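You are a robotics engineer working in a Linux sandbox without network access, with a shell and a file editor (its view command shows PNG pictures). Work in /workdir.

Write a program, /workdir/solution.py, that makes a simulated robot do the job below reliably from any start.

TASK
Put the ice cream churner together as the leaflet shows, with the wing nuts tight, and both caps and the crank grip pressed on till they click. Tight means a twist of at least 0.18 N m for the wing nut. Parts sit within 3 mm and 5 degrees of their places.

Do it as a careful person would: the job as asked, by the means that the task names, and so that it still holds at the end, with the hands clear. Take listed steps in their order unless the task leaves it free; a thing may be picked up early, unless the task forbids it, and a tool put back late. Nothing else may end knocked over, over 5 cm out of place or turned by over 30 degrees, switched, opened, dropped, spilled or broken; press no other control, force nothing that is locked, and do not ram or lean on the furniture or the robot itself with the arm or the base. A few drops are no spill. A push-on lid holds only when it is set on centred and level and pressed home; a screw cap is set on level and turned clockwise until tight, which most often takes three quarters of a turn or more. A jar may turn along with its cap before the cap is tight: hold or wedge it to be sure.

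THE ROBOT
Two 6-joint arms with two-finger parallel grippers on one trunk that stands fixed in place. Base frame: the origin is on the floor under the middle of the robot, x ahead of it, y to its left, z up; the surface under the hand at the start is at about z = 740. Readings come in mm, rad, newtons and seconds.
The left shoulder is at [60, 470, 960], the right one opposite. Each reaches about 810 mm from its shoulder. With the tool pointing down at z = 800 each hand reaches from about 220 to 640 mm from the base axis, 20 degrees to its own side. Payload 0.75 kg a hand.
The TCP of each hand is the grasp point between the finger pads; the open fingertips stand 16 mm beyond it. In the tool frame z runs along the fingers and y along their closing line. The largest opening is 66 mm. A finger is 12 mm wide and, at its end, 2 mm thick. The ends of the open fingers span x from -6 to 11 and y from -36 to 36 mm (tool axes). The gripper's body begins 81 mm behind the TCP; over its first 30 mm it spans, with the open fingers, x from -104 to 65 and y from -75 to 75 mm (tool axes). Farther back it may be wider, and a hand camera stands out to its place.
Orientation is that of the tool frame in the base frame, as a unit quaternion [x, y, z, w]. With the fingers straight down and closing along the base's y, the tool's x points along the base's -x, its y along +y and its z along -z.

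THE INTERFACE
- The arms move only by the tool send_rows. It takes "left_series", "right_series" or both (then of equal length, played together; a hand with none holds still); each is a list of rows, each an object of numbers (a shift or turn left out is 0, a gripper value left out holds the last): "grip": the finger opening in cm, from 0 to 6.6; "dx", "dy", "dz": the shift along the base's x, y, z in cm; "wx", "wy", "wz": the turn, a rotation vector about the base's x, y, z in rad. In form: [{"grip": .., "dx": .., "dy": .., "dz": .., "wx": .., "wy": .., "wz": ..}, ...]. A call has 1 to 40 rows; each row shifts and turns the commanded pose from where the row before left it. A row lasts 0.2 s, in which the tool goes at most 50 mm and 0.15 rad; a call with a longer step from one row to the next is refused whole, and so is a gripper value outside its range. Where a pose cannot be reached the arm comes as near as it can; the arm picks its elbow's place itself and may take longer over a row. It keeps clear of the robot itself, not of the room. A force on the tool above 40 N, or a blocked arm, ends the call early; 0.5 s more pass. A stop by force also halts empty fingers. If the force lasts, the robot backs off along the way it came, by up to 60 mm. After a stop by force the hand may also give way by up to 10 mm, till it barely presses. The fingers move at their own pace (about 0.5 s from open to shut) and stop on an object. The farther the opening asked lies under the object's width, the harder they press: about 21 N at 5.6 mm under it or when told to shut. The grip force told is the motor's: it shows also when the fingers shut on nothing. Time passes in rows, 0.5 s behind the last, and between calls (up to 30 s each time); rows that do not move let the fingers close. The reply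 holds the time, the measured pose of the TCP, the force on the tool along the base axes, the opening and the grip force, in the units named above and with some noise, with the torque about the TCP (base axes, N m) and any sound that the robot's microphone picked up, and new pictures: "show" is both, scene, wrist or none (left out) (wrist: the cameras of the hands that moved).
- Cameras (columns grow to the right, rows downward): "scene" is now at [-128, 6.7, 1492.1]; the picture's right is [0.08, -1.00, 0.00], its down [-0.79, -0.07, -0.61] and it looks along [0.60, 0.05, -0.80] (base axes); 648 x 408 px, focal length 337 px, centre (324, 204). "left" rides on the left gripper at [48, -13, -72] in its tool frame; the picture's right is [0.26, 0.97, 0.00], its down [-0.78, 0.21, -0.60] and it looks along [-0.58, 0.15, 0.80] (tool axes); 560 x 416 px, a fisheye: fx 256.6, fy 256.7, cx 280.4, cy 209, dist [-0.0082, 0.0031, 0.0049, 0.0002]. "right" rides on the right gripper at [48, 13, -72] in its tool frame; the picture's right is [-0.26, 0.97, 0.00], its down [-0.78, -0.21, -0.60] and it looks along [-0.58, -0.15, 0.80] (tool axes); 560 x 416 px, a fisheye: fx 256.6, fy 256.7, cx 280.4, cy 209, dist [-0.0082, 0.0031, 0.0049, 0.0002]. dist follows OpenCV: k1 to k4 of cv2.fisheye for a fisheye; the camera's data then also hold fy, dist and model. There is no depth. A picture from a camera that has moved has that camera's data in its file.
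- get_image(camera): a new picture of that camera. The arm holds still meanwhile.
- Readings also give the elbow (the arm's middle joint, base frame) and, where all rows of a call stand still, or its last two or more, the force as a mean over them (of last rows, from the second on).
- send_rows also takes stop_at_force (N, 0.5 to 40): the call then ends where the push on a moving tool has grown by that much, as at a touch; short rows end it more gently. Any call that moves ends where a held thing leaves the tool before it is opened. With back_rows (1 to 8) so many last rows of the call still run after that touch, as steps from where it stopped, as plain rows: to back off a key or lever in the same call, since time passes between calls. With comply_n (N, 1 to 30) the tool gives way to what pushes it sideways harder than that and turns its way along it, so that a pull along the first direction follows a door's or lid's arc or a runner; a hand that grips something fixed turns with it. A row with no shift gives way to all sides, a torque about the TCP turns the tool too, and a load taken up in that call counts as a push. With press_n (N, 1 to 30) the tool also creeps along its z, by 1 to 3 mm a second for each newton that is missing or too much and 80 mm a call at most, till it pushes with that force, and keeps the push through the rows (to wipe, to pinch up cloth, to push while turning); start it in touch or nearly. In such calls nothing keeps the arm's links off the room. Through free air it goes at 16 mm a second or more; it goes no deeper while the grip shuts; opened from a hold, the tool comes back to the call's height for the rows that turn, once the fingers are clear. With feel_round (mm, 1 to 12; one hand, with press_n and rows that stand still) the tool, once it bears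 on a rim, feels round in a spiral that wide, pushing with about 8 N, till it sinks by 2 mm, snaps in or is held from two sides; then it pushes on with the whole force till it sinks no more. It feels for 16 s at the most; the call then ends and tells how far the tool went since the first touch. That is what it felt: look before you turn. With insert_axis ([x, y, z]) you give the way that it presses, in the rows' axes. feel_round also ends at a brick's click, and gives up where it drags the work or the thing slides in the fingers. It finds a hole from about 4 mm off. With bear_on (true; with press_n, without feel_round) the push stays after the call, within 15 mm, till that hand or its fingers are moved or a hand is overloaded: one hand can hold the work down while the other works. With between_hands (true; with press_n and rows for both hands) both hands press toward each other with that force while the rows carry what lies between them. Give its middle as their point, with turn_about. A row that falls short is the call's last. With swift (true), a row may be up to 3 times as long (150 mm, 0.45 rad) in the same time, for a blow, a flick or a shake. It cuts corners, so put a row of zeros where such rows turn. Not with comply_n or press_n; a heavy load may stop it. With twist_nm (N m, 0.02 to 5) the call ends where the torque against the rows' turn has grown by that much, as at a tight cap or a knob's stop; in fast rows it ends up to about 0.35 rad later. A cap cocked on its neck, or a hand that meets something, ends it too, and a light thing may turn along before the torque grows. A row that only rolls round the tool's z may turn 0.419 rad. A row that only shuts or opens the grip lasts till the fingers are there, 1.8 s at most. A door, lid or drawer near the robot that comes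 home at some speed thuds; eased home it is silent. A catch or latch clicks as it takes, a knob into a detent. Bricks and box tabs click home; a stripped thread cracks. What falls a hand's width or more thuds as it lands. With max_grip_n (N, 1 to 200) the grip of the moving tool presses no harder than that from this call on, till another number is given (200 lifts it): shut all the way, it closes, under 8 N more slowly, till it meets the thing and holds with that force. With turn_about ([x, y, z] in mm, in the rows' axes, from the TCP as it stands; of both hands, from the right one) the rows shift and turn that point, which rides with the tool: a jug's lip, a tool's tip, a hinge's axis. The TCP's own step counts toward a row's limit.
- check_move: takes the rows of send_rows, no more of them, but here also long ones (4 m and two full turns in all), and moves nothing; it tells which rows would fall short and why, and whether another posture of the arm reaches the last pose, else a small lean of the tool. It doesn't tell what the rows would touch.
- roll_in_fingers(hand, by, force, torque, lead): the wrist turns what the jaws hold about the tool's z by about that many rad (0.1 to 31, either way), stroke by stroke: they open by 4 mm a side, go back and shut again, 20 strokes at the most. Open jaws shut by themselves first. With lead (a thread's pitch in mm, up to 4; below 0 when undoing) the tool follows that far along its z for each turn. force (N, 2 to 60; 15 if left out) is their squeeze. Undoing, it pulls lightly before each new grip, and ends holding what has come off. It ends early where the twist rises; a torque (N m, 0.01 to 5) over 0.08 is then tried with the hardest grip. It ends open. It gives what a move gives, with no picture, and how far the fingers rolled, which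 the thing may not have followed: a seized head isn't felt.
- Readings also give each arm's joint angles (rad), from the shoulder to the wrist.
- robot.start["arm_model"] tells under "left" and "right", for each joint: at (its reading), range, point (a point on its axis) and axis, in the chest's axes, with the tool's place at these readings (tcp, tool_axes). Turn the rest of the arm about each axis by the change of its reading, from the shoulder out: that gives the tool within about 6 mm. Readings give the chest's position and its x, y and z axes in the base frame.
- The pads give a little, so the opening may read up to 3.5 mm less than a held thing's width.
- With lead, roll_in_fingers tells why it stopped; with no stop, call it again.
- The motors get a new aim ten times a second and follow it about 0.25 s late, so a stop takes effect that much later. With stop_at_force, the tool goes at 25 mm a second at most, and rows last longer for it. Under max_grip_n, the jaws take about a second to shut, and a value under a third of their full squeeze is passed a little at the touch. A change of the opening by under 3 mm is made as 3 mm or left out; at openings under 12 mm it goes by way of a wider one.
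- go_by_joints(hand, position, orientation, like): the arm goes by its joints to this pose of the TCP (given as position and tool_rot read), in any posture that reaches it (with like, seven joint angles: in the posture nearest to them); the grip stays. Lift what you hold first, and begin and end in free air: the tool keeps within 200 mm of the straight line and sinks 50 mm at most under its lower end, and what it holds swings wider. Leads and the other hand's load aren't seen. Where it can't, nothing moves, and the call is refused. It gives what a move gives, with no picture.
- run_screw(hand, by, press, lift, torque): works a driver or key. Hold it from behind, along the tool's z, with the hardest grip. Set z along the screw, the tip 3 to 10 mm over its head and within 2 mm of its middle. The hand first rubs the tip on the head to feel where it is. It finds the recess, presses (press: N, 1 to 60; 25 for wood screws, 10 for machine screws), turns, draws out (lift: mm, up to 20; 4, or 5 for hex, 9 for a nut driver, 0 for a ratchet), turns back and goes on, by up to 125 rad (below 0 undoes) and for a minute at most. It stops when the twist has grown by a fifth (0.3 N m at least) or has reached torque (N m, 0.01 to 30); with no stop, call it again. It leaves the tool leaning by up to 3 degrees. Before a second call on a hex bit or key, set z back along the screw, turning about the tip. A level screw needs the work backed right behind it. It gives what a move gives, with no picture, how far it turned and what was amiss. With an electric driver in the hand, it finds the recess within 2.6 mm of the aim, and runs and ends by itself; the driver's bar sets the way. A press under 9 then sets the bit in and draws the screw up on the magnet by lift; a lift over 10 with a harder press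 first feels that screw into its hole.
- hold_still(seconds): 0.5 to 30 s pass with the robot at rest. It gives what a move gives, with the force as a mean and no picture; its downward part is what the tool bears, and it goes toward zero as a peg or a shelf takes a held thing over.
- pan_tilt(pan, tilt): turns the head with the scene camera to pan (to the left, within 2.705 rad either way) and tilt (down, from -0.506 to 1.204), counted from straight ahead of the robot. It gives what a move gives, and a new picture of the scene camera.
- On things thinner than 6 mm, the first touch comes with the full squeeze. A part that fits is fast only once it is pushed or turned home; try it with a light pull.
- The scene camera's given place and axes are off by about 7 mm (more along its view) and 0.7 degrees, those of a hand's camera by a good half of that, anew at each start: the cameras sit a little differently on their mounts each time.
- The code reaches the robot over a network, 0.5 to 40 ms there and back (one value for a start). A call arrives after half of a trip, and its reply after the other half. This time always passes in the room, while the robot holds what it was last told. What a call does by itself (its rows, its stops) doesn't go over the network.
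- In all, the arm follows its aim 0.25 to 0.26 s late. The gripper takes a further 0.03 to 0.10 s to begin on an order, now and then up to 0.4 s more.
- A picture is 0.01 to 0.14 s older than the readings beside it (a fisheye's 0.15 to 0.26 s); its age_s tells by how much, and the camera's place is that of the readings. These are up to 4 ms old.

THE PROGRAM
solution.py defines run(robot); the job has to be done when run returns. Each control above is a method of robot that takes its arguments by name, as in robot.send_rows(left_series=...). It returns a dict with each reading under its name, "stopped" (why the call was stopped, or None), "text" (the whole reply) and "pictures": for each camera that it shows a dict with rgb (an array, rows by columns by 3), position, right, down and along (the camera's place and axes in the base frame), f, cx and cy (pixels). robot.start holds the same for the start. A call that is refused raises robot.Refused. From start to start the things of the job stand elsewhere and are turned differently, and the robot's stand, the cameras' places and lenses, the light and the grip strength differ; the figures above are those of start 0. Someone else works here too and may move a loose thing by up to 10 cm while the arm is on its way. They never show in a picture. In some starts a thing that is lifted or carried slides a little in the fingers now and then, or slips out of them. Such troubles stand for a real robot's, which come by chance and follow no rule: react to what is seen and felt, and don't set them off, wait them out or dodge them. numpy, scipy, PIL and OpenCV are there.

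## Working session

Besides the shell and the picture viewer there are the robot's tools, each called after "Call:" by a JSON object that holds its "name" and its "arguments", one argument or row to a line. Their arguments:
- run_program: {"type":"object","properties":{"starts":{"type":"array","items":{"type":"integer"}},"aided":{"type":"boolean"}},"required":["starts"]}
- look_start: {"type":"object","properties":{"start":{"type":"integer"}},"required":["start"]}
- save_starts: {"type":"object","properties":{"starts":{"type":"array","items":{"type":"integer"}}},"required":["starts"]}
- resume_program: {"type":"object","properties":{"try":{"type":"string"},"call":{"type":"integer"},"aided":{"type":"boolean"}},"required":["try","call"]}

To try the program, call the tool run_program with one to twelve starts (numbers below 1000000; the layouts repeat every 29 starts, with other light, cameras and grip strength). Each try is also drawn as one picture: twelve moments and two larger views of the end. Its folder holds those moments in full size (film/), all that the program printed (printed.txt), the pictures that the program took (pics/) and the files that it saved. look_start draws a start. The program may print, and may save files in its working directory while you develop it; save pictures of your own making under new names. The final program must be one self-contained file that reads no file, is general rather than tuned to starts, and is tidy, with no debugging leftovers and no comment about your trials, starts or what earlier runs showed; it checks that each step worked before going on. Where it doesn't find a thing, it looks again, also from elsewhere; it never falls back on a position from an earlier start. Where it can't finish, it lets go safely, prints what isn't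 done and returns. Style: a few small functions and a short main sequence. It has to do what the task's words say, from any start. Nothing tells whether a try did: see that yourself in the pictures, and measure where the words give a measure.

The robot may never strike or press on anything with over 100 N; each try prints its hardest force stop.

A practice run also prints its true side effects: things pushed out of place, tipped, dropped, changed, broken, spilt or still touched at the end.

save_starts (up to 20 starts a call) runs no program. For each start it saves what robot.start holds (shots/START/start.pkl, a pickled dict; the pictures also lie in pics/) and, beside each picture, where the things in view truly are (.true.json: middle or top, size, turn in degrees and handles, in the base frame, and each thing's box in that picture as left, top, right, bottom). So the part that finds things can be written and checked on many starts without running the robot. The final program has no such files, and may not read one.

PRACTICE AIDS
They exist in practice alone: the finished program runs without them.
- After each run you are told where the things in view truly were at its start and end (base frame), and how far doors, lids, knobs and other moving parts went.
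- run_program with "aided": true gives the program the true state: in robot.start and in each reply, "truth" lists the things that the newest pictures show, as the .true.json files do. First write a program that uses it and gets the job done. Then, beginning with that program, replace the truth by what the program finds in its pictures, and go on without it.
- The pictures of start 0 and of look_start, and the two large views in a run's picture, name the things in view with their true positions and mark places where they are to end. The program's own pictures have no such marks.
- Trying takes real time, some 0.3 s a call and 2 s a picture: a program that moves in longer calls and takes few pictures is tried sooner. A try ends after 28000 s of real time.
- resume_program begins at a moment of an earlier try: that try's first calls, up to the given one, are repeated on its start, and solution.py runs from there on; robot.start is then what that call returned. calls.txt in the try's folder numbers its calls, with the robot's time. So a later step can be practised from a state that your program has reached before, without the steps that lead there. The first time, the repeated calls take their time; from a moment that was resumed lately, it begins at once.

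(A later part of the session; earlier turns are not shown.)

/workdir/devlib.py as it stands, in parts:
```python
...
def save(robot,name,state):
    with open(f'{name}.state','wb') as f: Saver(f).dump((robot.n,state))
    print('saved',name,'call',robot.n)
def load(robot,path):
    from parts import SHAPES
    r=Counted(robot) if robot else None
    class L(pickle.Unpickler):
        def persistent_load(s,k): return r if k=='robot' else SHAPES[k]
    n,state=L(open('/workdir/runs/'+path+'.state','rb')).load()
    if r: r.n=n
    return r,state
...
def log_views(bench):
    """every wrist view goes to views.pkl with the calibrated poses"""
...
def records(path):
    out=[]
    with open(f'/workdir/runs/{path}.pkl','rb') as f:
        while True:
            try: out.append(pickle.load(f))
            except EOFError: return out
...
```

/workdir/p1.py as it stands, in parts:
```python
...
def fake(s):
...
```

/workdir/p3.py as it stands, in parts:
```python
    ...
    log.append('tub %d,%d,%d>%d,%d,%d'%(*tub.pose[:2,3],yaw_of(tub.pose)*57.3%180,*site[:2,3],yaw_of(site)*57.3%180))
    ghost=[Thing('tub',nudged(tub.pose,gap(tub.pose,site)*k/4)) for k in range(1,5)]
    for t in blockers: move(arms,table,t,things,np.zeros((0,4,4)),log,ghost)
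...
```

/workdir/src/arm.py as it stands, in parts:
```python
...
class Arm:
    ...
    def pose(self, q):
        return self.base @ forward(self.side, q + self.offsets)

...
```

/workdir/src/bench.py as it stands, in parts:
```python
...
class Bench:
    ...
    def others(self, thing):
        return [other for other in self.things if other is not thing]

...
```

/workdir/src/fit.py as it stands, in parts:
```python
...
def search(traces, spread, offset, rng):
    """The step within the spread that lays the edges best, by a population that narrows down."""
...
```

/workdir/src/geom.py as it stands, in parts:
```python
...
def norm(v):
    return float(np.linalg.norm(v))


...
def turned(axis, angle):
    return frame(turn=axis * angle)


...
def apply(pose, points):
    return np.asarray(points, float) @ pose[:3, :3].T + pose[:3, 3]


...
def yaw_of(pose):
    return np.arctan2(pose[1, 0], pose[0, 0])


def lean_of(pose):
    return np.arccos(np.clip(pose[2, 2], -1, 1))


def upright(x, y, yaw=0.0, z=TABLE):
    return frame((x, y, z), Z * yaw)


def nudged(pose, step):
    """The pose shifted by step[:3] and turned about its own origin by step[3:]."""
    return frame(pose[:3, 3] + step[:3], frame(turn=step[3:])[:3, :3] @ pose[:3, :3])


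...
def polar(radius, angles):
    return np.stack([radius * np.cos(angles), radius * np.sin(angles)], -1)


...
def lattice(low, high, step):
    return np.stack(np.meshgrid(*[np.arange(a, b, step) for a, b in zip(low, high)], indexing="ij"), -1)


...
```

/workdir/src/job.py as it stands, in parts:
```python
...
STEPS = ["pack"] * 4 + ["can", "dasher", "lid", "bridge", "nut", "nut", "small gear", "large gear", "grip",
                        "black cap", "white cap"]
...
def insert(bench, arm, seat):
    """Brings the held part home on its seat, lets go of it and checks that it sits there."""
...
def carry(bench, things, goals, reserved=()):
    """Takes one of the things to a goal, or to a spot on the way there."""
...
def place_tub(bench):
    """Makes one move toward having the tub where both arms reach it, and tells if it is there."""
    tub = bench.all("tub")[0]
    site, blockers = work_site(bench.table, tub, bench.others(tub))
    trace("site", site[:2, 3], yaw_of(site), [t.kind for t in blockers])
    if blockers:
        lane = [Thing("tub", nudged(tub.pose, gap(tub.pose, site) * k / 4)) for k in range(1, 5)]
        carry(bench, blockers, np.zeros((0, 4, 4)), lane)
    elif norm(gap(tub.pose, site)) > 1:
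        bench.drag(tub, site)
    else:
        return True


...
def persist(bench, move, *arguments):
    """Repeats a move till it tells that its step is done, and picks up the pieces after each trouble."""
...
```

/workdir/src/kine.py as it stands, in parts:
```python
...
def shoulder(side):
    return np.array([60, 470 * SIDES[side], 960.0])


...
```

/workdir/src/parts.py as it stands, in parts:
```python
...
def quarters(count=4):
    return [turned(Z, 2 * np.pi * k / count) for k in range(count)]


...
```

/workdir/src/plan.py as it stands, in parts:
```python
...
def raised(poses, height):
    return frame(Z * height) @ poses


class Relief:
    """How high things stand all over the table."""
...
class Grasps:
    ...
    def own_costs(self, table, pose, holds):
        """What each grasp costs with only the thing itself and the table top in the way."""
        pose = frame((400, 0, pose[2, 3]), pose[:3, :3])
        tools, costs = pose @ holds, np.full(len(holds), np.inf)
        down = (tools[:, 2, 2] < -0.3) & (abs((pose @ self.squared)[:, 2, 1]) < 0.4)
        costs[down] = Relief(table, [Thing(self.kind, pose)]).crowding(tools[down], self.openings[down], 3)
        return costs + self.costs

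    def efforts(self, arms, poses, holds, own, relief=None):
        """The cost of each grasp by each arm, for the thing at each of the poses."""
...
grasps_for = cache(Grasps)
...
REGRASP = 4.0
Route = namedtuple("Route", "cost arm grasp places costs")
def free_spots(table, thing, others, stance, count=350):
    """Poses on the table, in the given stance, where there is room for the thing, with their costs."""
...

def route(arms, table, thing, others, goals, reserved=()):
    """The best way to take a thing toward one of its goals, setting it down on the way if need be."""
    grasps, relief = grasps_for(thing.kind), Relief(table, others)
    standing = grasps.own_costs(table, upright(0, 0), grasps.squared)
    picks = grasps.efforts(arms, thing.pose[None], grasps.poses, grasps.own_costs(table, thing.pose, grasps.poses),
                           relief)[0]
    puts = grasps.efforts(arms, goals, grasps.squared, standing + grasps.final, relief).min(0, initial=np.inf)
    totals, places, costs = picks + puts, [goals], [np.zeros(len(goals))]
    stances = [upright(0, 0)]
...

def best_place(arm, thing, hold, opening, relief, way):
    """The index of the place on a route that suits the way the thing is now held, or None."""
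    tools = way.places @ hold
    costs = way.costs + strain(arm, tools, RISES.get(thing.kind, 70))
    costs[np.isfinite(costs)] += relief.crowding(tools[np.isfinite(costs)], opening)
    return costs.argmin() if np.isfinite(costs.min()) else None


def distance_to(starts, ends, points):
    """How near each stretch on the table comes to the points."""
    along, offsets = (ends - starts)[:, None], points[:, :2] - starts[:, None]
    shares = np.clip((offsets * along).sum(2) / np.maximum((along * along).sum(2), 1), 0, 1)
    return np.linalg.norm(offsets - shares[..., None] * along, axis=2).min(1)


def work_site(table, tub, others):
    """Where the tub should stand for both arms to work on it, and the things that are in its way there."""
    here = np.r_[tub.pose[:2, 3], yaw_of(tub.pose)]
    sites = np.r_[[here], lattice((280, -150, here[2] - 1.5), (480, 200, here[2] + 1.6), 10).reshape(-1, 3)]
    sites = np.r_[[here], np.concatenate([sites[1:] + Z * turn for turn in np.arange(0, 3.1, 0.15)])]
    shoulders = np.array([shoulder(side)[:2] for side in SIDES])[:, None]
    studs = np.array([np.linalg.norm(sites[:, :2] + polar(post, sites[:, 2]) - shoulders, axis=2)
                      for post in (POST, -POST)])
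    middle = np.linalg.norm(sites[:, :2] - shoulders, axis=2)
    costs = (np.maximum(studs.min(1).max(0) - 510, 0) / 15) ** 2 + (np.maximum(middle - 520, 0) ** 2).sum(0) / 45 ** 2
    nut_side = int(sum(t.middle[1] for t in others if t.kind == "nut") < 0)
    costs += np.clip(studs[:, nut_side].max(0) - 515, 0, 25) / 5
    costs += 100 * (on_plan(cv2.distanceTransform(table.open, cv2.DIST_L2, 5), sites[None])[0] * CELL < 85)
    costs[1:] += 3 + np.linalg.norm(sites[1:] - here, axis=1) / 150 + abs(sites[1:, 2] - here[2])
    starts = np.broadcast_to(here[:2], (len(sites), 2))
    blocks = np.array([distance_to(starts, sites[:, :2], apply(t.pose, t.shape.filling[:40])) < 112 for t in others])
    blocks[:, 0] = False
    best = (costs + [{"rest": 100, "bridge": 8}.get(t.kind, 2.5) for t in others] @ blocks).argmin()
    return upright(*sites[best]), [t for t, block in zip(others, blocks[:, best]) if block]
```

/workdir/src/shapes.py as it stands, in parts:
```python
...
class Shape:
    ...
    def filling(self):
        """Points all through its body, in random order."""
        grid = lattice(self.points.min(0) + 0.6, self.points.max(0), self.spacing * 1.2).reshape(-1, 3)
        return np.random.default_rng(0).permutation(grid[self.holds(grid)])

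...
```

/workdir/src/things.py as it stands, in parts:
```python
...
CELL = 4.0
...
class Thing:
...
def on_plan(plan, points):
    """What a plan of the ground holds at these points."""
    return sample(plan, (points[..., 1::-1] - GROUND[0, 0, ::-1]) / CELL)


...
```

```bash
cd /workdir; export OMP_NUM_THREADS=1 OPENBLAS_NUM_THREADS=1; python3 - <<'E'
p='src/plan.py'; s=open(p).read()
a=s.index("def route("); b=s.index("def best_place(")
s=s[:a]+'''def pick_costs(arms, table, thing, relief):
    """What it costs each arm to pick a thing up by each grasp."""
    grasps = grasps_for(thing.kind)
    own = grasps.own_costs(table, thing.pose, grasps.poses)
    return grasps.efforts(arms, thing.pose[None], grasps.poses, own, relief)[0]


def route(arms, table, thing, others, goals, reserved=()):
    """The best way to take a thing toward one of its goals, setting it down on the way if need be."""
    grasps, relief = grasps_for(thing.kind), Relief(table, others)
    picks, standing = pick_costs(arms, table, thing, relief), grasps.own_costs(table, upright(0, 0), grasps.squared)
    puts = grasps.efforts(arms, goals, grasps.squared, standing + grasps.final, relief).min(0, initial=np.inf)
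    relief, places, costs = Relief(table, [*others, *reserved]), [goals], [np.zeros(len(goals))]
    totals, stances = picks + puts, [upright(0, 0)]
    if lean_of(thing.pose) > 0.7:
        stances += [thing.pose] + [upright(0, 0, z=TABLE + 2) @ turned(X, a) for a in (-0.25, 0.25)
                                   if thing.kind == "nut"]
    puts = np.minimum(puts, 6 * REGRASP)
    for stance in stances:
        spots, fees = free_spots(table, thing, [*others, *reserved], stance)
        fees += REGRASP + 3 * min(lean_of(stance), 1)
        onward = 6 * REGRASP
        if totals.min() > picks.min() + fees.min(initial=np.inf):
            own = grasps.own_costs(table, stance, grasps.squared)
            own[(picks.min(0) > picks.min() + 5) & (grasps.costs > 1.5)] = np.inf
            there = grasps.efforts(arms, spots, grasps.squared, own, relief)
            for _ in range(2):
                onward = (there + puts).min((1, 2))
                detours = (there + (fees + onward)[:, None, None]).min(0)
                puts = np.minimum(puts, detours)
            totals = np.minimum(totals, picks + detours)
        places.append(spots)
        costs.append(fees + onward)
    arm, grasp = np.unravel_index(totals.argmin(), totals.shape)
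    costs[0] += grasps.final[grasp]
    return Route(totals.min(), arms[arm], grasp, np.concatenate(places), np.concatenate(costs))


'''+s[b:]
a=s.index("def work_site(")
s=s[:a]+'''def churner_at(site):
    """The room that the churner takes up there, whichever way round its bridge goes."""
    return [Thing("tub", site)] + [Thing("bridge", raised(site, POST_TOP) @ turn) for turn in quarters(2)]


def work_site(arms, table, tub, others):
    """Where the tub should stand for both arms to work on it, and the things that are in its way there."""
    here = np.r_[tub.pose[:2, 3], yaw_of(tub.pose)]
    sites = lattice((280, -150, here[2] - 1.5), (480, 200, here[2] - 1), 10).reshape(-1, 3)
    sites = np.r_[[here], np.concatenate([sites + Z * turn for turn in np.arange(0, 3.1, 0.15)])]
    shoulders = np.array([shoulder(side)[:2] for side in SIDES])[:, None]
    studs = np.array([np.linalg.norm(sites[:, :2] + polar(post, sites[:, 2]) - shoulders, axis=2)
                      for post in (POST, -POST)])
    middle = np.linalg.norm(sites[:, :2] - shoulders, axis=2)
    costs = (np.maximum(studs.min(1).max(0) - 510, 0) / 15) ** 2 + (np.maximum(middle - 520, 0) ** 2).sum(0) / 45 ** 2
    nut_side = int(sum(t.middle[1] for t in others if t.kind == "nut") < 0)
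    costs += np.clip(studs[:, nut_side].max(0) - 515, 0, 25) / 5
    costs += 100 * (on_plan(cv2.distanceTransform(table.open, cv2.DIST_L2, 5), sites[None])[0] * CELL < 85)
    costs[1:] += 3 + np.linalg.norm(sites[1:] - here, axis=1) / 150 + abs(sites[1:, 2] - here[2])
    starts = np.broadcast_to(here[:2], (len(sites), 2))
    blocks = np.array([distance_to(starts, sites[:, :2], apply(t.pose, t.shape.filling[:40])) < 112 for t in others])
    blocks[:, 0] = False

    def easy(thing, around):
        return thing.kind != "rest" and pick_costs(arms, table, thing, Relief(table, around)).min() < 3

    fees = [100 if t.kind == "rest" else 8 if t.kind == "bridge" else 2.5 + 8 * (not easy(t, [tub])) for t in others]
    checked = set()
    while (best := (costs + fees @ blocks).argmin()) not in checked:
        checked.add(best)
        site, alike = upright(*sites[best]), np.linalg.norm((sites - sites[best]) * (1, 1, 60), axis=1) < 16
        for i, thing in enumerate(others):
            if thing.kind != "rest" and norm(thing.middle[:2] - site[:2, 3]) < 200 and not blocks[i, best]:
                blocks[i, alike] |= not easy(thing, churner_at(site)) and easy(thing, [])
    return upright(*sites[best]), [t for t, block in zip(others, blocks[:, best]) if block]
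'''
open(p,'w').write(s)
p='src/job.py'; s=open(p).read()
s=s.replace("work_site(bench.table, tub, bench.others(tub))","work_site(bench.arms, bench.table, tub, bench.others(tub))")
s=s.replace('''        lane = [Thing("tub", nudged(tub.pose, gap(tub.pose, site) * k / 4)) for k in range(1, 5)]
        carry(bench, blockers, np.zeros((0, 4, 4)), lane)''','''        lane = [Thing("tub", nudged(tub.pose, gap(tub.pose, site) * k / 4)) for k in range(1, 4)]
        carry(bench, blockers, np.zeros((0, 4, 4)), lane + churner_at(site))''')
open(p,'w').write(s)
p='p3.py'; s=open(p).read()
s=s.replace("work_site(table,","work_site(arms,table,").replace("for k in range(1,5)]","for k in range(1,4)]+churner_at(site)")
open(p,'w').write(s)
E
(timeout 560 python3 p3.py $(seq 0 2 28) > tmp/pa.txt 2>&1 &  timeout 560 python3 p3.py $(seq 1 2 28) > tmp/pb.txt 2>&1; wait); cat tmp/pa.txt tmp/pb.txt | sort -n
```

```text
0 tub 432,101,89>300,60,89 | pack:l7 pack:l11 nut>:r8 nut>:r15 nut>:l5 37s
1 tub 531,101,174>310,-30,149 large g>:l28 grip>:r30 | pack>:l5 pack>:l6 nut>:r9 nut>:r9 42s
2 tub 547,116,19>350,0,61 small g>:r28 black c>:l28 | pack:l3 pack>:l9 nut>:r9 nut>:r35 nut>:r23 nut>:r14 nut>:l6 grip>:r9 51s
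3 tub 445,-30,90>350,-90,125 nut>:r32 grip>:r30 | pack:l3 pack:l7 nut>:r8 31s
4 tub 487,-202,89>350,0,89 can>:l28 lid>:r29 | pack:l3 pack>:l13 nut>:r9 nut>:r25 nut>:l9 40s
5 tub 325,117,13>310,60,13 | nut>:r9 nut>:r14 nut>:r11 nut>:l6 grip>:r9 37s
6 tub 442,51,87>310,-40,148 nut>:l34 white c>:r28 | pack:l9 nut>:r9 nut>:l9 large g>:r5 41s
7 tub 414,119,69>310,-40,147 large g>:r28 black c>:l29 | pack>:l5 pack>:l9 nut>:r9 nut>:l23 nut>:l8 grip>:r9 51s
8 tub 421,41,179>350,20,50 | nut>:r9 nut>:r23 nut>:r14 nut>:l8 large g:l4 31s
9 tub 432,-54,92>320,10,92 pack>:r28 | pack>:r8 nut>:r18 nut>:r8 nut>:r20 nut>:l9 44s
10 tub 437,-128,89>320,-40,150 lid>:l28 small g>:r28 | pack>:l6 pack>:l11 nut>:r9 nut>:r9 43s
11 tub 436,220,88>310,40,28 lid>:l28 | pack>:l5 nut>:r19 nut>:r9 nut>:l28 nut>:l9 grip>:r16 44s
12 tub 428,1,98>310,-30,150 nut>:r33 | pack>:l6 nut>:r9 30s
13 tub 585,30,179>390,20,76 lid>:l28 white c>:r29 black c>:r29 | pack>:l8 nut>:r10 nut>:r35 nut>:r33 nut>:r28 nut>:r28 nut>:r28 LOOP grip>:r9 51s
14 tub 436,6,93>330,-50,145 lid>:l28 small g>:r28 | pack>:l6 pack>:l7 nut>:r8 nut>:r9 41s
15 tub 591,63,173>360,20,62 lid>:l29 | pack>:l8 bridge>:r8 nut>:r9 nut>:r17 nut>:l7 grip>:r9 40s
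16 tub 296,-3,127>370,-110,127 | pack:l4 pack>:r6 pack>:l9 nut>:r19 nut>:r8 nut>:r23 nut>:r8 grip>:r11 48s
17 tub 358,58,4>310,-30,149 grip>:r30 | pack>:l8 nut>:r8 25s
18 tub 638,144,89>360,-70,140 lid>:l29 large g>:r28 white c>:r29 | pack>:l6 pack>:l10 nut>:r9 nut>:r19 nut>:r9 50s
19 tub 367,142,151>300,60,13 | nut>:r18 nut>:r9 nut>:r19 nut>:l10 41s
20 tub 634,103,80>350,-70,141 small g>:l29 large g>:r28 white c>:l29 | pack>:l7 nut>:r9 nut>:r24 nut>:r9 48s
21 tub 433,73,11>350,-50,140 nut>:r34 | pack:l9 pack>:r9 nut>:r19 nut>:r9 large g>:r5 40s
22 tub 436,49,90>310,-30,151 white c>:r28 | pack:l5 pack>:l6 nut>:r9 nut>:r18 nut>:r8 grip>:r9 48s
23 tub 489,90,84>320,50,84 can>:l28 | nut>:r9 nut>:r20 nut>:l9 35s
25 tub 532,3,123>330,-20,123 dasher>:r28 nut>:l33 nut>:r33 white c>:l28 | pack>:l8 35s
```

```bash
cd /workdir; export OMP_NUM_THREADS=1 OPENBLAS_NUM_THREADS=1; sed -i 's|np.clip(studs\[:, nut_side\].max(0) - 515, 0, 25) / 5|np.clip(studs[:, nut_side].max(0) - 515, 0, 25) / 2|' src/plan.py
(python3 p3.py 24 26 28 0 2 4 8 11 13 > tmp/pa.txt 2>&1 &  python3 p3.py 27 5 9 15 19 23 25 > tmp/pb.txt 2>&1; wait); cat tmp/pa.txt tmp/pb.txt | sort -n
```

```text
0 tub 432,101,89>300,-30,150 nut>:r32 nut>:r34 | pack:l5 pack:l9 pack>:l15 nut>:r9 large g:r3 47s
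2 tub 547,116,19>350,-70,147 small g>:r28 nut>:r32 grip>:r30 | pack:l3 pack>:l6 nut>:r5 nut>:r9 47s
4 tub 487,-202,89>350,-90,124 lid>:r29 nut>:r35 | pack>:l14 nut>:r9 nut>:r18 nut>:r8 47s
5 tub 325,117,13>310,-30,151 nut>:r32 white c>:r29 grip>:r31 | pack>:l5 nut>:r9 38s
8 tub 421,41,179>350,-50,144 nut>:r32 white c>:r28 | pack:l5 nut>:r20 nut>:r9 large g>:l6 grip>:r16 42s
9 tub 432,-54,92>310,-40,144 pack>:r28 nut>:r35 grip>:r31 | pack:r4 nut>:r18 nut>:r8 nut>:r18 nut>:r8 58s
11 tub 436,220,88>310,40,28 lid>:l28 | pack>:l5 nut>:r19 nut>:r9 nut>:l28 nut>:l9 grip>:r16 46s
13 tub 585,30,179>390,-90,136 large g>:r28 nut>:r33 white c>:r29 black c>:l29 | pack>:l7 pack>:l8 nut>:r10 grip>:r9 52s
15 tub 591,63,173>370,-80,139 lid>:l28 small g>:r28 large g>:r29 | pack>:l7 bridge:r4 nut>:r10 nut>:r10 grip>:r9 49s
19 tub 367,142,151>300,-30,151 small g>:r29 large g>:r28 nut>:r35 | pack>:r5 nut>:r9 nut>:r19 nut>:r9 50s
23 tub 489,90,84>330,-50,144 can>:l28 nut>:r33 nut>:r33 black c>:r28 | pack:l4 pack>:l6 31s
24 tub 582,50,16>310,-40,154 small g>:r28 nut>:r35 white c>:r28 | pack>:l6 nut>:r9 nut>:r19 nut>:r9 52s
25 tub 532,3,123>330,50,37 dasher>:r28 lid>:l28 nut>:l33 nut>:r33 white c>:l29 | pack:l6 nut>:l5 37s
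26 tub 504,-17,25>330,-50,144 small g>:r28 white c>:r28 | pack>:l10 nut>:l8 nut>:r9 41s
27 tub 316,111,16>280,-20,153 small g>:l29 | pack:l3 nut STUCK nut STUCK 48s
28 tub 484,-51,164>310,-40,147 nut>:l33 grip>:r30 | pack>:l5 nut>:r18 nut>:r8 43s
```

```bash
cd /workdir; cat > solution.py <<'E'
import sys; sys.path.insert(0,'/workdir')
from devlib import *
from job import *
def run(robot):
    robot,bench=load(robot,'034_start5/s8'); log_views(bench)
    for i,kind in list(enumerate(STEPS))[9:]:
        if not persist(bench,fit_part,kind): print('FAILED',kind); break
        save(robot,f's{i}',bench)
E
sed -i 's/    for _ in range(10):\n        try:/XX/' src/job.py
cat > t9.py <<'E'
from p1 import *
arms,table,things=fake(27); table.leaflet*=0
tub=things[0]; tub.pose=upright(280,-20,np.radians(153))
for t in things:
    if t.kind=='nut':
        o=[x for x in things if x is not t]
        print(t.middle,t.pose[:3,2],pick_costs(arms,table,t,Relief(table,o)).min(1),pick_costs(arms,table,t,Relief(table,[])).min(1),pick_costs(arms,table,t,Relief(table,churner_at(tub.pose))).min(1))
E
python3 t9.py
```

```text
[ 215.  -137.   746.2] [-0.66  0.74 -0.12] [ inf 2.99] [5.2  2.99] [ inf 2.99]
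[ 381.  -194.   746.2] [ 0.32  0.94 -0.12] [ inf 1.13] [ inf 1.13] [ inf 1.13]
```

Call:
{"name": "resume_program", "arguments": {
  "try": "034_start5",
  "call": 398
}}

```text
start 5: the program ran to its end; ended at 2683 s after 685 calls; force stops 0; side effects: none; picture: runs/035_start5/film.png
truly, at the start (base frame, mm): churn tub middle [325.0, 117.0, 823.0], turned -166.0 degrees; cold pack middle [513.0, 512.0, 789.0], turned -180.0 degrees; cold pack middle [361.0, 560.0, 789.0], turned -32.0 degrees; cold pack middle [556.0, 394.0, 789.0], turned 128.0 degrees; cold pack middle [467.0, 275.0, 789.0], turned 129.0 degrees; churn can middle [395.0, 439.0, 797.0], turned 8.0 degrees; churn dasher middle [246.0, 289.0, 826.0], turned 177.0 degrees; churn lid middle [240.0, 470.0, 753.0], turned -116.0 degrees; churn bridge middle [472.0, -157.0, 773.0], turned -83.0 degrees; small gear middle [521.0, 47.0, 750.0], turned 56.0 degrees; large gear middle [345.0, -238.0, 754.0], turned -1.0 degrees; wing nut middle [265.0, -362.0, 746.0], turned 109.0 degrees; wing nut middle [290.0, -91.0, 746.0], turned 53.0 degrees; white shaft cap middle [411.0, -12.0, 748.0], turned -27.0 degrees; black axle cap middle [371.0, -340.0, 748.0], turned 75.0 degrees; wooden crank grip middle [304.0, -150.0, 749.0], turned -178.0 degrees
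truly, at the end (base frame, mm): churn tub middle [273.0, 45.0, 823.0], turned -162.0 degrees; cold pack middle [296.0, 90.0, 801.0], turned 63.0 degrees; cold pack middle [318.0, 19.0, 801.0], turned -28.0 degrees; cold pack middle [251.0, -3.0, 801.0], turned -117.0 degrees; cold pack middle [226.0, 67.0, 801.0], turned 154.0 degrees; churn can middle [273.0, 44.0, 809.0], turned 121.0 degrees; churn dasher middle [273.0, 44.0, 842.0], turned -72.0 degrees; churn lid middle [273.0, 44.0, 874.0], turned 59.0 degrees; churn bridge middle [280.0, 20.0, 908.0], turned 18.0 degrees; small gear middle [273.0, 44.0, 907.0], turned 111.0 degrees; large gear middle [439.0, -262.0, 781.0], turned 64.0 degrees; wing nut middle [358.0, 73.0, 907.0], turned 16.0 degrees; wing nut middle [187.0, 16.0, 907.0], turned 150.0 degrees; white shaft cap middle [411.0, -12.0, 748.0], turned -27.0 degrees; black axle cap middle [371.0, -340.0, 748.0], turned 75.0 degrees; wooden crank grip middle [445.0, -275.0, 751.0], turned -136.0 degrees
.24 5.75 0.1  0.05] 17.7
  hold 810 0.75 [-0.05  0.14 -0.07  0.31 -0.34 -1.41] 17.7
  hold 812 0.71 [ 2.17  0.47  0.21  0.57 -0.58  0.01] 17.3
  hold 814 0.71 [-4.58 -1.22 -0.51 -1.66  4.58  0.92] 17.3
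  churner 0.18 [ 0.33 -0.54  0.22  0.   -0.02  1.48] 2
Trying again: the large gear is not where it was.
  churner 0.41 [-0.12 -0.03  0.8   0.07  0.   -0.05] 4
stock [('grip', 0.45), ('white cap', 0.66), ('black cap', 0.72), ('rest', 0.7)]
carry 859 grip right 1.52 [ 438.73 -270.77  750.13]
  see 862 grip 0.63 [0.32 0.21 0.79 0.02 0.01 0.46]
  shut 17.3 19 [-0.32 -0.46 -1.32] 31.6
  hold 869 0.69 [-0.68  0.4   1.62  4.63  4.68 -0.33] 17.3
  hold 872 0.77 [-0.15  0.02  0.    0.46  0.37 -0.19] 17.3
  hold 874 0.75 [ 0.06  0.08 -0.01  0.05 -0.13  0.26] 17.3
  hold 876 0.75 [-0.08 -0.04  0.   -0.07  0.22 -0.07] 17.3
  churner 0.19 [-0.61  1.27 -0.07 -0.   -0.01 -0.66] 2
Trying again: the large gear is not where it was.
  churner 0.43 [-0.33 -0.09  0.46  0.04 -0.01 -0.16] 4
stock [('grip', 0.44), ('white cap', 0.67), ('black cap', 0.74), ('rest', 0.72)]
carry 922 grip right 1.53 [ 440.9  -270.61  752.37]
  see 925 grip 0.66 [ 0.28 -0.25  0.12  0.01  0.    0.99]
  shut 17.7 19 [-0.05  0.53 -0.58] 31.7
  hold 931 0.71 [ 0.02  0.6  -0.56  3.35  4.7   0.3 ] 17.7
  hold 934 0.72 [-0.07 -0.19 -0.06 -0.22  0.13  0.05] 17.7
  hold 936 0.74 [-0.06  0.13 -0.01 -0.12  0.06  0.13] 17.7
  hold 938 0.68 [-0.35  1.01  0.07 -0.23  0.25 -0.5 ] 17.7
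  churner 0.2 [0.34 0.46 0.47 0.03 0.   1.  ] 2
Trying again: the large gear is not where it was.
  churner 0.4 [0.01 0.17 0.43 0.05 0.   0.13] 4
stock [('grip', 0.42), ('white cap', 0.65), ('black cap', 0.72), ('rest', 0.68)]
carry 984 grip right 1.53 [ 442.25 -271.55  751.3 ]
  see 987 grip 0.62 [ 0.03 -0.48  0.44  0.01  0.01  1.16]
  shut 17.3 19 [ 0.36 -0.2   0.3 ] 31.7
  hold 993 0.69 [-0.36  0.27  0.38  3.86  4.36  0.27] 17.3
  hold 996 0.75 [-0.14 -0.05  0.01  0.47  0.37 -0.14] 17.3
  hold 998 0.72 [ 0.08  0.09 -0.03 -0.23 -0.34  0.18] 17.3
  hold 1000 0.73 [-0.09 -0.05 -0.   -0.07  0.35 -0.26] 17.3
  churner 0.2 [-1.64 -0.19  0.16  0.02  0.01 -0.24] 2
Trying again: the large gear is not where it was.
  churner 0.42 [0.21 0.05 0.65 0.05 0.01 0.05] 4
stock [('grip', 0.4), ('white cap', 0.7), ('black cap', 0.68), ('rest', 0.72)]
Trying again: no grip is to be seen.
  churner 0.42 [ 0.04 -0.01  0.75  0.05  0.01 -0.01] 4
stock [('white cap', 0.61), ('black cap', 0.73), ('rest', 0.7)]
Trying again: no grip is to be seen.
FAILED grip
```

```bash
cd /workdir; grep -v "^  hold\|stroke" runs/035_start5/printed.txt | head -90
```

```text
carry 398 nut right 13.66 [ 262.75 -359.2   746.65]
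  see 402 nut 0.86 [ 0.5   0.22 -0.08  0.08 -0.54  0.45]
  shut 33.7 34 [-0.29 -0.68 -0.14] 4.1
  see 421 nut 0.71 [-1.82 -1.34  0.86  0.27 -0.24  0.74]
carry 421 nut left 6.25 [479.55 -61.49 750.86]
  see 427 nut 0.67 [ 0.04 -0.88  0.31  0.09  0.34  0.93]
  shut 12.2 14 [-0.2  -0.64 -0.42] 32.2
  see 448 nut 0.74 [-0.42 -0.46  0.63  0.03  0.29  0.01]
carry 448 nut left 0.27 [497.48 520.23 750.63]
  see 452 nut 0.69 [ 0.03  0.24  0.19 -0.29 -0.49 -0.12]
  shut 12.2 14 [ 0.96 -0.22 -0.31] 31.8
  churner 0.51 [-0.33  0.01  0.76 -0.07 -0.01 -0.77] 1
  see 465 bridge 0.66 [-0.12  0.26  0.12 -3.33 -1.16 -0.23]
  over 12 [-2.14  1.2   9.32  0.38  0.49 -0.01]
  started [ 0.38 -0.04  6.47]
  churner 0.49 [-0.5  -0.32  0.08 -0.02  0.02 -0.16] 2
  see 476 nut 0.74 [ 0.43  0.2   0.6  -0.16  0.06 -0.12]
  churner 0.46 [-0.67 -0.16  0.2  -0.01  0.    0.08] 2
  churner 0.46 [ 0.42  0.05  0.07 -0.01 -0.01  0.45] 2
  churner 0.48 [-0.38  0.73  0.29 -0.01  0.02  0.11] 2
  churner 0.45 [ 0.25 -0.07 -0.01 -0.01 -0.    0.11] 2
  churner 0.47 [ 0.09  0.12  0.04 -0.01 -0.    0.22] 2
  churner 0.43 [-0.13  0.72 -0.02 -0.01  0.    0.53] 2
  churner 0.45 [ 0.08  0.1   0.1  -0.01  0.01  0.1 ] 2
  proof -0.82 -0.06 stopped in row 4 (left hand): the torque grew by the amount asked; the commanded pose is now the measured one
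  churner 0.56 [ 0.54  0.58  0.31 -0.01 -0.01  0.03] 1
saved s9 call 557
carry 557 small gear left 0.63 [518.36  50.09 750.  ]
  see 561 small gear 0.75 [ 0.02  0.22  0.68 -0.01 -0.03  0.28]
Trying again: the small gear lies otherwise than thought.
carry 561 small gear left 0.62 [518.38  50.31 750.68]
  see 564 small gear 0.78 [-0.14 -0.11  0.4  -0.01 -0.01  0.13]
  shut 17.3 19 [-0.32 -0.89 -0.01] 32.1
  churner 0.51 [ 0.92  0.31  0.55 -0.03  0.01  0.18] 1
  see 577 bridge 0.66 [-0.31 -0.34  0.24 -1.77 -0.14 -0.15]
  over 34 [-0.41 -0.8  33.79 -0.11  0.02  0.02]
  sink 24 [-0.93 -0.28 24.62  0.02  0.19 -0.2 ] [-0.9, 1.6, 0.1]
  sink 11 [-0.74  0.22 12.53  0.06  0.06 -0.11] [-1.2, 2.8, -0.9]
  sink -0.5 [ 0.27 -1.12  0.77  0.   -0.03  0.07] [0.3, -1.8, -0.7]
  home [ 0.36 -1.18  0.78  0.39 -0.22  0.06]
  churner 0.5 [ 0.93 -0.71  0.19  0.01 -0.01 -0.03] 1
  see 589 small gear 0.76 [-0.29 -0.13  0.64 -0.   -0.02  0.21]
saved s10 call 589
carry 589 large gear right 0.33 [ 342.6  -234.68  754.  ]
  see 594 large gear 0.75 [-0.19  0.52  0.31  0.    0.    0.07]
Trying again: the large gear lies otherwise than thought.
carry 594 large gear right 0.33 [ 342.41 -234.16  754.31]
  see 598 large gear 0.77 [ 0.2  -0.79 -0.05 -0.01  0.02 -0.04]
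  shut 19.7 21 [-0.64  0.64 -1.51] 32.6
  churner 0.48 [-1.1  -0.49 -0.5   0.   -0.01 -0.03] 2
  see 610 bridge 0.76 [-0.35  0.   -1.01 -0.72 -0.62  0.05]
  over 33 [-0.51 -1.84 30.64 -0.52  0.23  0.25]
  sink 23 [ 0.58  0.79 25.11  0.15 -0.1  -0.05] [3.1, 7.7, 5.0]
  sink 1 [ 0.09  0.65  3.48  0.19 -0.12 -0.05] [0.2, 0.8, 0.9]
  sink -0.5 [-0.33 -0.17 -0.11  0.2  -0.05 -0.03] [-3.1, -6.2, -2.0]
  home [-0.39 -0.29  0.08 -0.21  0.08 -0.17]
  churner 0.57 [-0.07  0.07  0.15 -0.01 -0.   -0.03] 1
  see 622 large gear 0.75 [-0.03 -0.1   0.1  -0.01  0.01 -0.  ]
saved s11 call 622
carry 622 grip right 9.19 [ 301.41 -147.34  749.5 ]
  see 625 grip 0.81 [ 0.55  0.55  0.17 -0.    0.01 -0.15]
  shut 17.3 19 [0.42 0.38 0.99] 32.1
  see 641 grip 0.82 [-0.64 -0.91  0.33 -0.   -0.   -0.38]
carry 641 grip right 1.51 [ 434.63 -266.26  749.55]
  see 645 grip 0.78 [ 0.47 -0.64 -0.13 -0.   -0.   -0.22]
  shut 17.3 19 [ 0.99 -0.04  0.94] 32.0
  churner 0.55 [-0.02  0.67  0.78 -0.01 -0.07  0.26] 1
  see 658 large gear 0.72 [-0.23 -0.03  0.88 -0.07 -0.15 -0.14]
  over 24 [-0.16 -0.34 23.28 -0.11  0.17 -0.4 ]
  sink 14 [-0.32  0.81 13.56  0.06  0.18 -0.04] [-0.1, -0.6, 0.0]
  press 16 [ 1.19 -0.31 -0.28  0.18  0.49 -0.21] {}
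  press 24 [ 1.99 -0.28 -1.32  0.38  0.53 -0.27] {}
  press 30 [ 2.28 -0.82 -1.24  0.41  0.52 -0.5 ] {}
  press 35 [ 2.48 -0.65 -1.4   0.52  0.43 -0.46] {}
Trying again: the grip does not click.
carry 674 grip right 1.51 [ 436.33 -267.59  750.7 ]
  see 677 grip 0.57 [-0.01  0.26  0.11  0.    0.   -0.25]
  shut 17.3 19 [ 0.55 -0.76 -0.29] 32.2
  churner 0.2 [ 1.84  2.74 -0.07  0.02  0.   -0.35] 2
Trying again: the large gear is not where it was.
  churner 0.42 [-0.55  0.22  0.64  0.04  0.01 -0.33] 4
stock [('grip', 0.43), ('white cap', 0.67), ('black cap', 0.73)]
  found rest 0.71 [ 501.49 -111.96  746.25] 0.0
carry 735 grip right 1.51 [ 437.52 -269.23  752.1 ]
  see 738 grip 0.57 [0.42 0.32 0.04 0.01 0.   0.36]
  shut 17.3 19 [0.65 0.06 1.41] 32.1
  churner 0.2 [-0.47  1.16  0.4   0.04  0.01  0.51] 2
Trying again: the large gear is not where it was.
  churner 0.43 [0.11 0.03 0.67 0.05 0.01 0.2 ] 4
stock [('grip', 0.42), ('white cap', 0.65), ('black cap', 0.71), ('rest', 0.7)]
```

View /workdir/runs/035_start5/film.png

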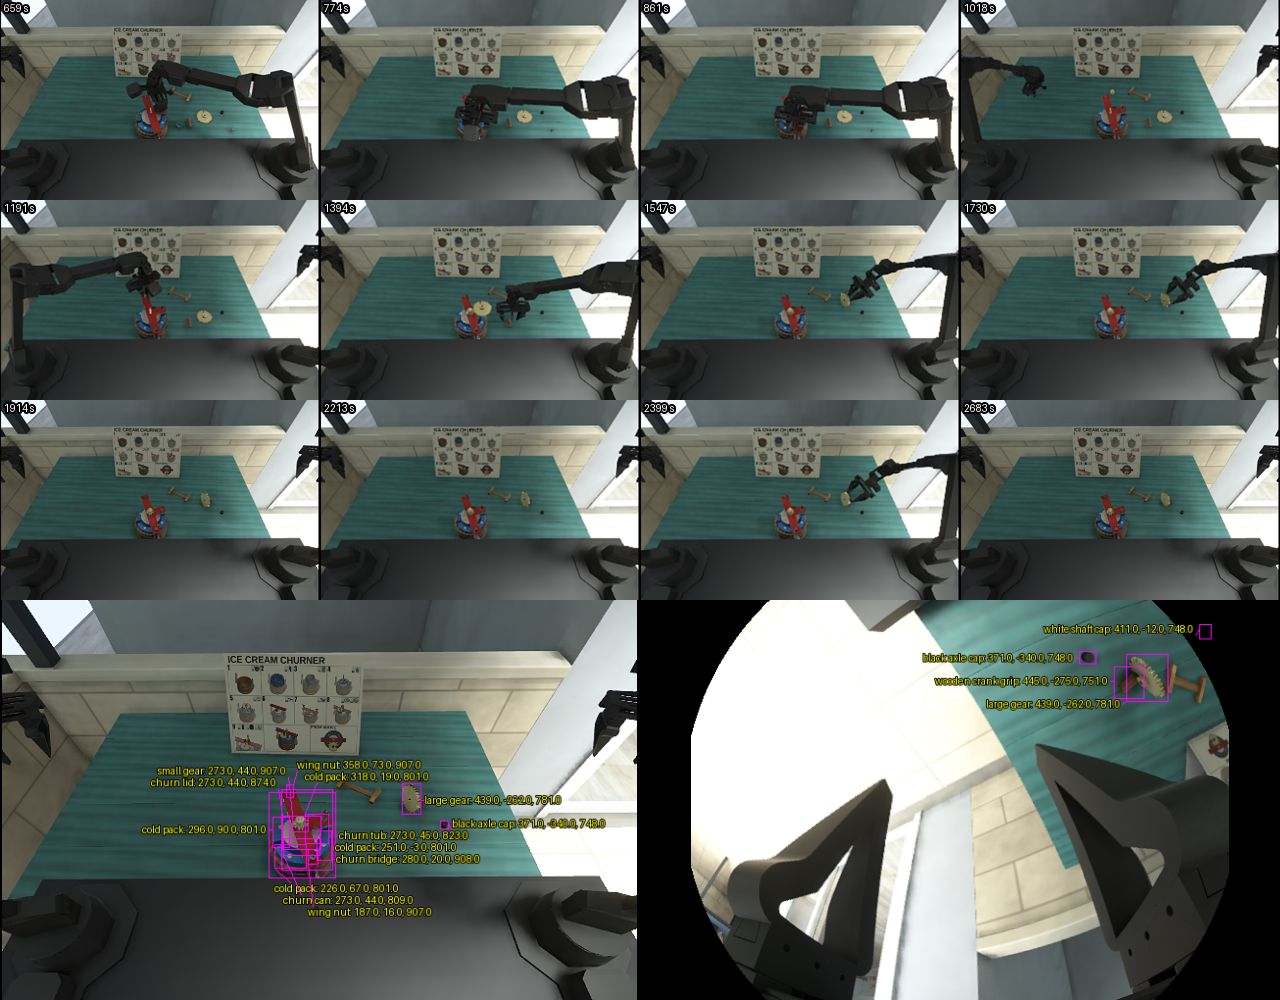

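```bash
cd /workdir; python3 - <<'E'
from devlib import *
R=records('035_start5/sends')
import re,collections
for r in R:
    if 659<=r['n']<=669: print(r['n'],r['w'],r['text'][:900].replace('\n',' | '),'\n')
for r in R:
    for line in r['text'].split('\n'):
        if re.search('sound|heard|click|thud',line): print(r['n'],r['held'],line[:300])
E
```

```text
659 [-0.3   1.4   3.3  -0.06  0.02 -0.1 ] t: 1463.7 | left_position: [315.2, 540.4, 1080.8] | left_tool_rot: [-0.197, 0.979, -0.041, 0.016] | left_wrist_force: [-0.6, 0.1, 0.1] | left_moment: [-0.01, -0.01, 0.01] | left_opening: 66.0 | left_grip_force: 0.0 | left_joint angles: [-0.335, -0.325, 0.0, 1.841, 0.086, 1.607, 0.066] | left_elbow: [23.0, 457.1, 1263.2] | right_position: [299.3, 9.7, 964.3] | right_tool_rot: [-0.143, 0.887, 0.07, 0.434] | right_wrist_force: [-0.3, 1.4, 3.3] | right_moment: [-0.06, 0.02, -0.1] | right_opening: 17.3 | right_grip_force: 32.4 | right_joint angles: [1.367, 0.387, 0.0, 1.627, -1.059, 0.904, 1.649] | right_elbow: [94.0, -305.1, 1214.8] | right joints allow a turn about the tool's z of: [1.396, -4.712] | chest position: [-0.2, 0.2, 960.1] | chest axes: [[1.0, 0.0, 0.0], [0.0, 1.0, 0.0], [0.0, 0.0, 1.0]] | head pan, tilt: [0.002, 0.902] 

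660 [-0.7   1.2   2.4  -0.01 -0.09 -0.06] t: 1465.8 | left_position: [315.2, 540.4, 1080.8] | left_tool_rot: [-0.197, 0.979, -0.041, 0.016] | left_wrist_force: [0.5, -1.5, -0.4] | left_moment: [0.06, -0.02, -0.02] | left_opening: 66.0 | left_grip_force: 0.0 | left_joint angles: [-0.335, -0.325, 0.0, 1.841, 0.086, 1.607, 0.066] | left_elbow: [23.0, 457.1, 1263.2] | right_position: [298.9, 10.0, 967.6] | right_tool_rot: [-0.144, 0.884, 0.07, 0.438] | right_wrist_force: [-0.7, 1.2, 2.4] | right_moment: [-0.01, -0.09, -0.06] | right_opening: 17.3 | right_grip_force: 32.2 | right_joint angles: [1.368, 0.382, 0.0, 1.628, -1.068, 0.904, 1.649] | right_elbow: [94.0, -305.9, 1215.9] | right joints allow a turn about the tool's z of: [1.396, -4.712] | chest position: [-0.2, 0.2, 960.1] | chest axes: [[1.0, 0.0, 0.0], [0.0, 1.0, 0.0], [0.0, 0.0, 1.0]] | head pan, tilt: [0.002, 0.902] 

661 [-0.1  -0.6   0.    0.01 -0.01  0.09] t: 1467.2 | left_position: [315.2, 540.4, 1080.8] | left_tool_rot: [-0.197, 0.979, -0.041, 0.016] | left_wrist_force: [-0.5, 0.2, 0.3] | left_moment: [0.01, 0.02, -0.06] | left_opening: 66.0 | left_grip_force: 0.1 | left_joint angles: [-0.335, -0.325, 0.0, 1.841, 0.086, 1.607, 0.066] | left_elbow: [23.0, 457.1, 1263.2] | right_position: [298.5, 10.9, 957.6] | right_tool_rot: [-0.147, 0.884, 0.074, 0.438] | right_wrist_force: [-0.1, -0.6, 0.0] | right_moment: [0.01, -0.01, 0.09] | right_opening: 17.3 | right_grip_force: 32.0 | right_joint angles: [1.368, 0.394, 0.0, 1.642, -1.087, 0.883, 1.677] | right_elbow: [94.0, -302.9, 1213.8] | right joints allow a turn about the tool's z of: [1.396, -4.712] | chest position: [-0.2, 0.2, 960.1] | chest axes: [[1.0, 0.0, 0.0], [0.0, 1.0, 0.0], [0.0, 0.0, 1.0]] | head pan, tilt: [0.002, 0.902] 

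662 [-0.3  -2.2  -0.2   0.07 -0.02  0.05] t: 1468.8 | left_position: [315.2, 540.4, 1080.8] | left_tool_rot: [-0.197, 0.979, -0.041, 0.016] | left_wrist_force: [0.3, 0.2, 0.1] | left_moment: [-0.01, 0.02, -0.02] | left_opening: 66.0 | left_grip_force: 0.0 | left_joint angles: [-0.335, -0.325, 0.0, 1.841, 0.086, 1.607, 0.066] | left_elbow: [23.0, 457.1, 1263.2] | right_position: [299.2, 10.1, 944.5] | right_tool_rot: [-0.147, 0.884, 0.074, 0.437] | right_wrist_force: [-0.3, -2.2, -0.2] | right_moment: [0.07, -0.02, 0.05] | right_opening: 17.3 | right_grip_force: 31.9 | right_joint angles: [1.365, 0.412, 0.0, 1.663, -1.114, 0.862, 1.719] | right_elbow: [96.1, -299.2, 1210.9] | right joints allow a turn about the tool's z of: [1.222, -4.712] | chest position: [-0.2, 0.2, 960.1] | chest axes: [[1.0, 0.0, 0.0], [0.0, 1.0, 0.0], [0.0, 0.0, 1.0]] | head pan, tilt: [0.002, 0.902] 

663 [ 1.4  -0.4   1.    0.12  0.04  0.03] t: 1472.0 | left_position: [315.2, 540.4, 1080.8] | left_tool_rot: [-0.197, 0.979, -0.041, 0.016] | left_wrist_force: [-1.6, -1.4, -0.9] | left_moment: [-0.01, -0.03, 0.01] | left_opening: 66.0 | left_grip_force: 0.1 | left_joint angles: [-0.335, -0.325, 0.0, 1.841, 0.086, 1.607, 0.066] | left_elbow: [23.0, 457.1, 1263.2] | right_position: [300.0, 9.7, 943.6] | right_tool_rot: [-0.146, 0.886, 0.074, 0.434] | right_wrist_force: [1.4, -0.4, 1.0] | right_moment: [0.12, 0.04, 0.03] | right_opening: 17.3 | right_grip_force: 32.8 | right_joint angles: [1.361, 0.414, 0.0, 1.663, -1.107, 0.859, 1.717] | right_elbow: [96.1, -299.2, 1210.9] | right joints allow a turn about the tool's z of: [1.222, -4.712] | chest position: [-0.2, 0.2, 960.1] | chest axes: [[1.0, 0.0, 0.0], [0.0, 1.0, 0.0], [0.0, 0.0, 1.0]] | head pan, tilt: [0.002, 0.902] | heard: snap 

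664 [ 2.    5.3   2.8  -0.05  0.08 -0.14] t: 1475.1 | left_position: [315.2, 540.4, 1080.8] | left_tool_rot: [-0.197, 0.979, -0.041, 0.016] | left_wrist_force: [-0.3, -0.3, 0.1] | left_moment: [-0.02, 0.01, 0.01] | left_opening: 66.0 | left_grip_force: 0.1 | left_joint angles: [-0.335, -0.325, 0.0, 1.841, 0.086, 1.607, 0.066] | left_elbow: [23.0, 457.1, 1263.2] | right_position: [300.8, 9.6, 942.5] | right_tool_rot: [-0.145, 0.886, 0.076, 0.434] | right_wrist_force: [2.0, 5.3, 2.8] | right_moment: [-0.05, 0.08, -0.14] | right_opening: 17.3 | right_grip_force: 31.9 | right_joint angles: [1.36, 0.414, 0.0, 1.665, -1.11, 0.855, 1.723] | right_elbow: [96.9, -298.9, 1211.0] | right joints allow a turn about the tool's z of: [1.222, -4.712] | chest position: [-0.2, 0.2, 960.1] | chest axes: [[1.0, 0.0, 0.0], [0.0, 1.0, 0.0], [0.0, 0.0, 1.0]] | head pan, tilt: [0.002, 0.902] 

665 [ 1.6  -0.9   3.    0.03 -0.11 -0.06] t: 1478.5 | left_position: [315.2, 540.4, 1080.8] | left_tool_rot: [-0.197, 0.979, -0.041, 0.016] | left_wrist_force: [-0.1, -0.3, 0.0] | left_moment: [0.01, 0.01, 0.0] | left_opening: 66.0 | left_grip_force: 0.1 | left_joint angles: [-0.335, -0.325, 0.0, 1.841, 0.086, 1.607, 0.066] | left_elbow: [23.0, 457.1, 1263.2] | right_position: [301.1, 9.1, 942.6] | right_tool_rot: [-0.143, 0.886, 0.075, 0.434] | right_wrist_force: [1.6, -0.9, 3.0] | right_moment: [0.03, -0.11, -0.06] | right_opening: 17.3 | right_grip_force: 32.0 | right_joint angles: [1.36, 0.414, 0.0, 1.665, -1.11, 0.857, 1.726] | right_elbow: [96.9, -298.9, 1211.0] | right joints allow a turn about the tool's z of: [1.222, -4.712] | chest position: [-0.2, 0.2, 960.1] | chest axes: [[1.0, 0.0, 0.0], [0.0, 1.0, 0.0], [0.0, 0.0, 1.0]] | head pan, tilt: [0.002, 0.902] 

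666 [-0.3  -1.    6.2   0.08 -0.05  0.03] t: 1481.6 | left_position: [315.2, 540.4, 1080.8] | left_tool_rot: [-0.197, 0.979, -0.041, 0.016] | left_wrist_force: [-0.1, -0.4, 0.4] | left_moment: [0.03, 0.03, -0.03] | left_opening: 66.0 | left_grip_force: 0.0 | left_joint angles: [-0.335, -0.325, 0.0, 1.841, 0.086, 1.607, 0.066] | left_elbow: [23.0, 457.1, 1263.2] | right_position: [301.2, 9.2, 942.4] | right_tool_rot: [-0.143, 0.886, 0.076, 0.435] | right_wrist_force: [-0.3, -1.0, 6.2] | right_moment: [0.08, -0.05, 0.03] | right_opening: 17.3 | right_grip_force: 32.5 | right_joint angles: [1.36, 0.414, 0.0, 1.667, -1.114, 0.855, 1.73] | right_elbow: [96.9, -298.9, 1211.0] | right joints allow a turn about the tool's z of: [1.222, -4.712] | chest position: [-0.2, 0.2, 960.1] | chest axes: [[1.0, 0.0, 0.0], [0.0, 1.0, 0.0], [0.0, 0.0, 1.0]] | head pan, tilt: [0.002, 0.902] 

667 [ 0.2   1.1  -1.9   0.01  0.08  0.04] t: 1483.2 | left_position: [315.2, 540.4, 1080.8] | left_tool_rot: [-0.197, 0.979, -0.041, 0.016] | left_wrist_force: [0.5, -0.6, 0.0] | left_moment: [0.0, 0.05, -0.01] | left_opening: 66.0 | left_grip_force: 0.1 | left_joint angles: [-0.335, -0.325, 0.0, 1.841, 0.086, 1.607, 0.066] | left_elbow: [23.0, 457.1, 1263.2] | right_position: [302.6, 7.5, 974.1] | right_tool_rot: [-0.14, 0.886, 0.072, 0.436] | right_wrist_force: [0.2, 1.1, -1.9] | right_moment: [0.01, 0.08, 0.04] | right_opening: 17.3 | right_grip_force: 32.4 | right_joint angles: [1.358, 0.368, 0.0, 1.621, -1.047, 0.908, 1.625] | right_elbow: [95.0, -309.9, 1218.1] | right joints allow a turn about the tool's z of: [1.396, -4.538] | chest position: [-0.2, 0.2, 960.1] | chest axes: [[1.0, 0.0, 0.0], [0.0, 1.0, 0.0], [0.0, 0.0, 1.0]] | head pan, tilt: [0.002, 0.902] 

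668 [ 1.2   0.5  -1.6  -0.05  0.07  0.1 ] t: 1491.4 | left_position: [315.2, 540.4, 1080.8] | left_tool_rot: [-0.197, 0.979, -0.041, 0.016] | left_wrist_force: [0.4, 0.8, 0.3] | left_moment: [0.01, 0.01, -0.03] | left_opening: 66.0 | left_grip_force: 0.0 | left_joint angles: [-0.335, -0.325, 0.0, 1.841, 0.086, 1.607, 0.066] | left_elbow: [23.0, 457.1, 1263.2] | right_position: [433.2, -286.2, 776.7] | right_tool_rot: [0.553, 0.774, 0.157, -0.264] | right_wrist_force: [1.2, 0.5, -1.6] | right_moment: [-0.05, 0.07, 0.1] | right_opening: 17.3 | right_grip_force: 31.8 | right_joint angles: [0.182, 0.646, 0.0, 1.772, 0.728, 1.026, 0.937] | right_elbow: [284.1, -429.0, 1163.9] | right joints allow a turn about the tool's z of: [2.094, -4.014] | chest position: [-0.2, 0.2, 960.1] | chest axes: [[1.0, 0.0, 0.0], [0.0, 1.0, 0.0], [0.0, 0.0, 1.0]] | head pan, tilt: [0.002, 0.902] 

669 [-0.2  -1.1  -0.7  -0.05  0.03  0.09] t: 1492.7 | left_position: [315.2, 540.4, 1080.8] | left_tool_rot: [-0.197, 0.979, -0.041, 0.016] | left_wrist_force: [-0.5, 0.2, -0.1] | left_moment: [0.02, -0.04, 0.02] | left_opening: 66.0 | left_grip_force: 0.1 | left_joint angles: [-0.335, -0.325, 0.0, 1.841, 0.086, 1.607, 0.066] | left_elbow: [23.0, 457.1, 1263.2] | right_position: [433.4, -286.7, 764.3] | right_tool_rot: [0.554, 0.775, 0.158, -0.261] | right_wrist_force: [-0.2, -1.1, -0.7] | right_moment: [-0.05, 0.03, 0.09] | right_opening: 17.3 | right_grip_force: 31.9 | right_joint angles: [0.182, 0.675, 0.0, 1.77, 0.738, 1.0, 0.915] | right_elbow: [290.1, -428.0, 1156.9] | right joints allow a turn about the tool's z of: [2.094, -3.84] | chest position: [-0.2, 0.2, 960.1] | chest axes: [[1.0, 0.0, 0.0], [0.0, 1.0, 0.0], [0.0, 0.0, 1.0]] | head pan, tilt: [0.002, 0.902] 

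663 grip heard: snap
```

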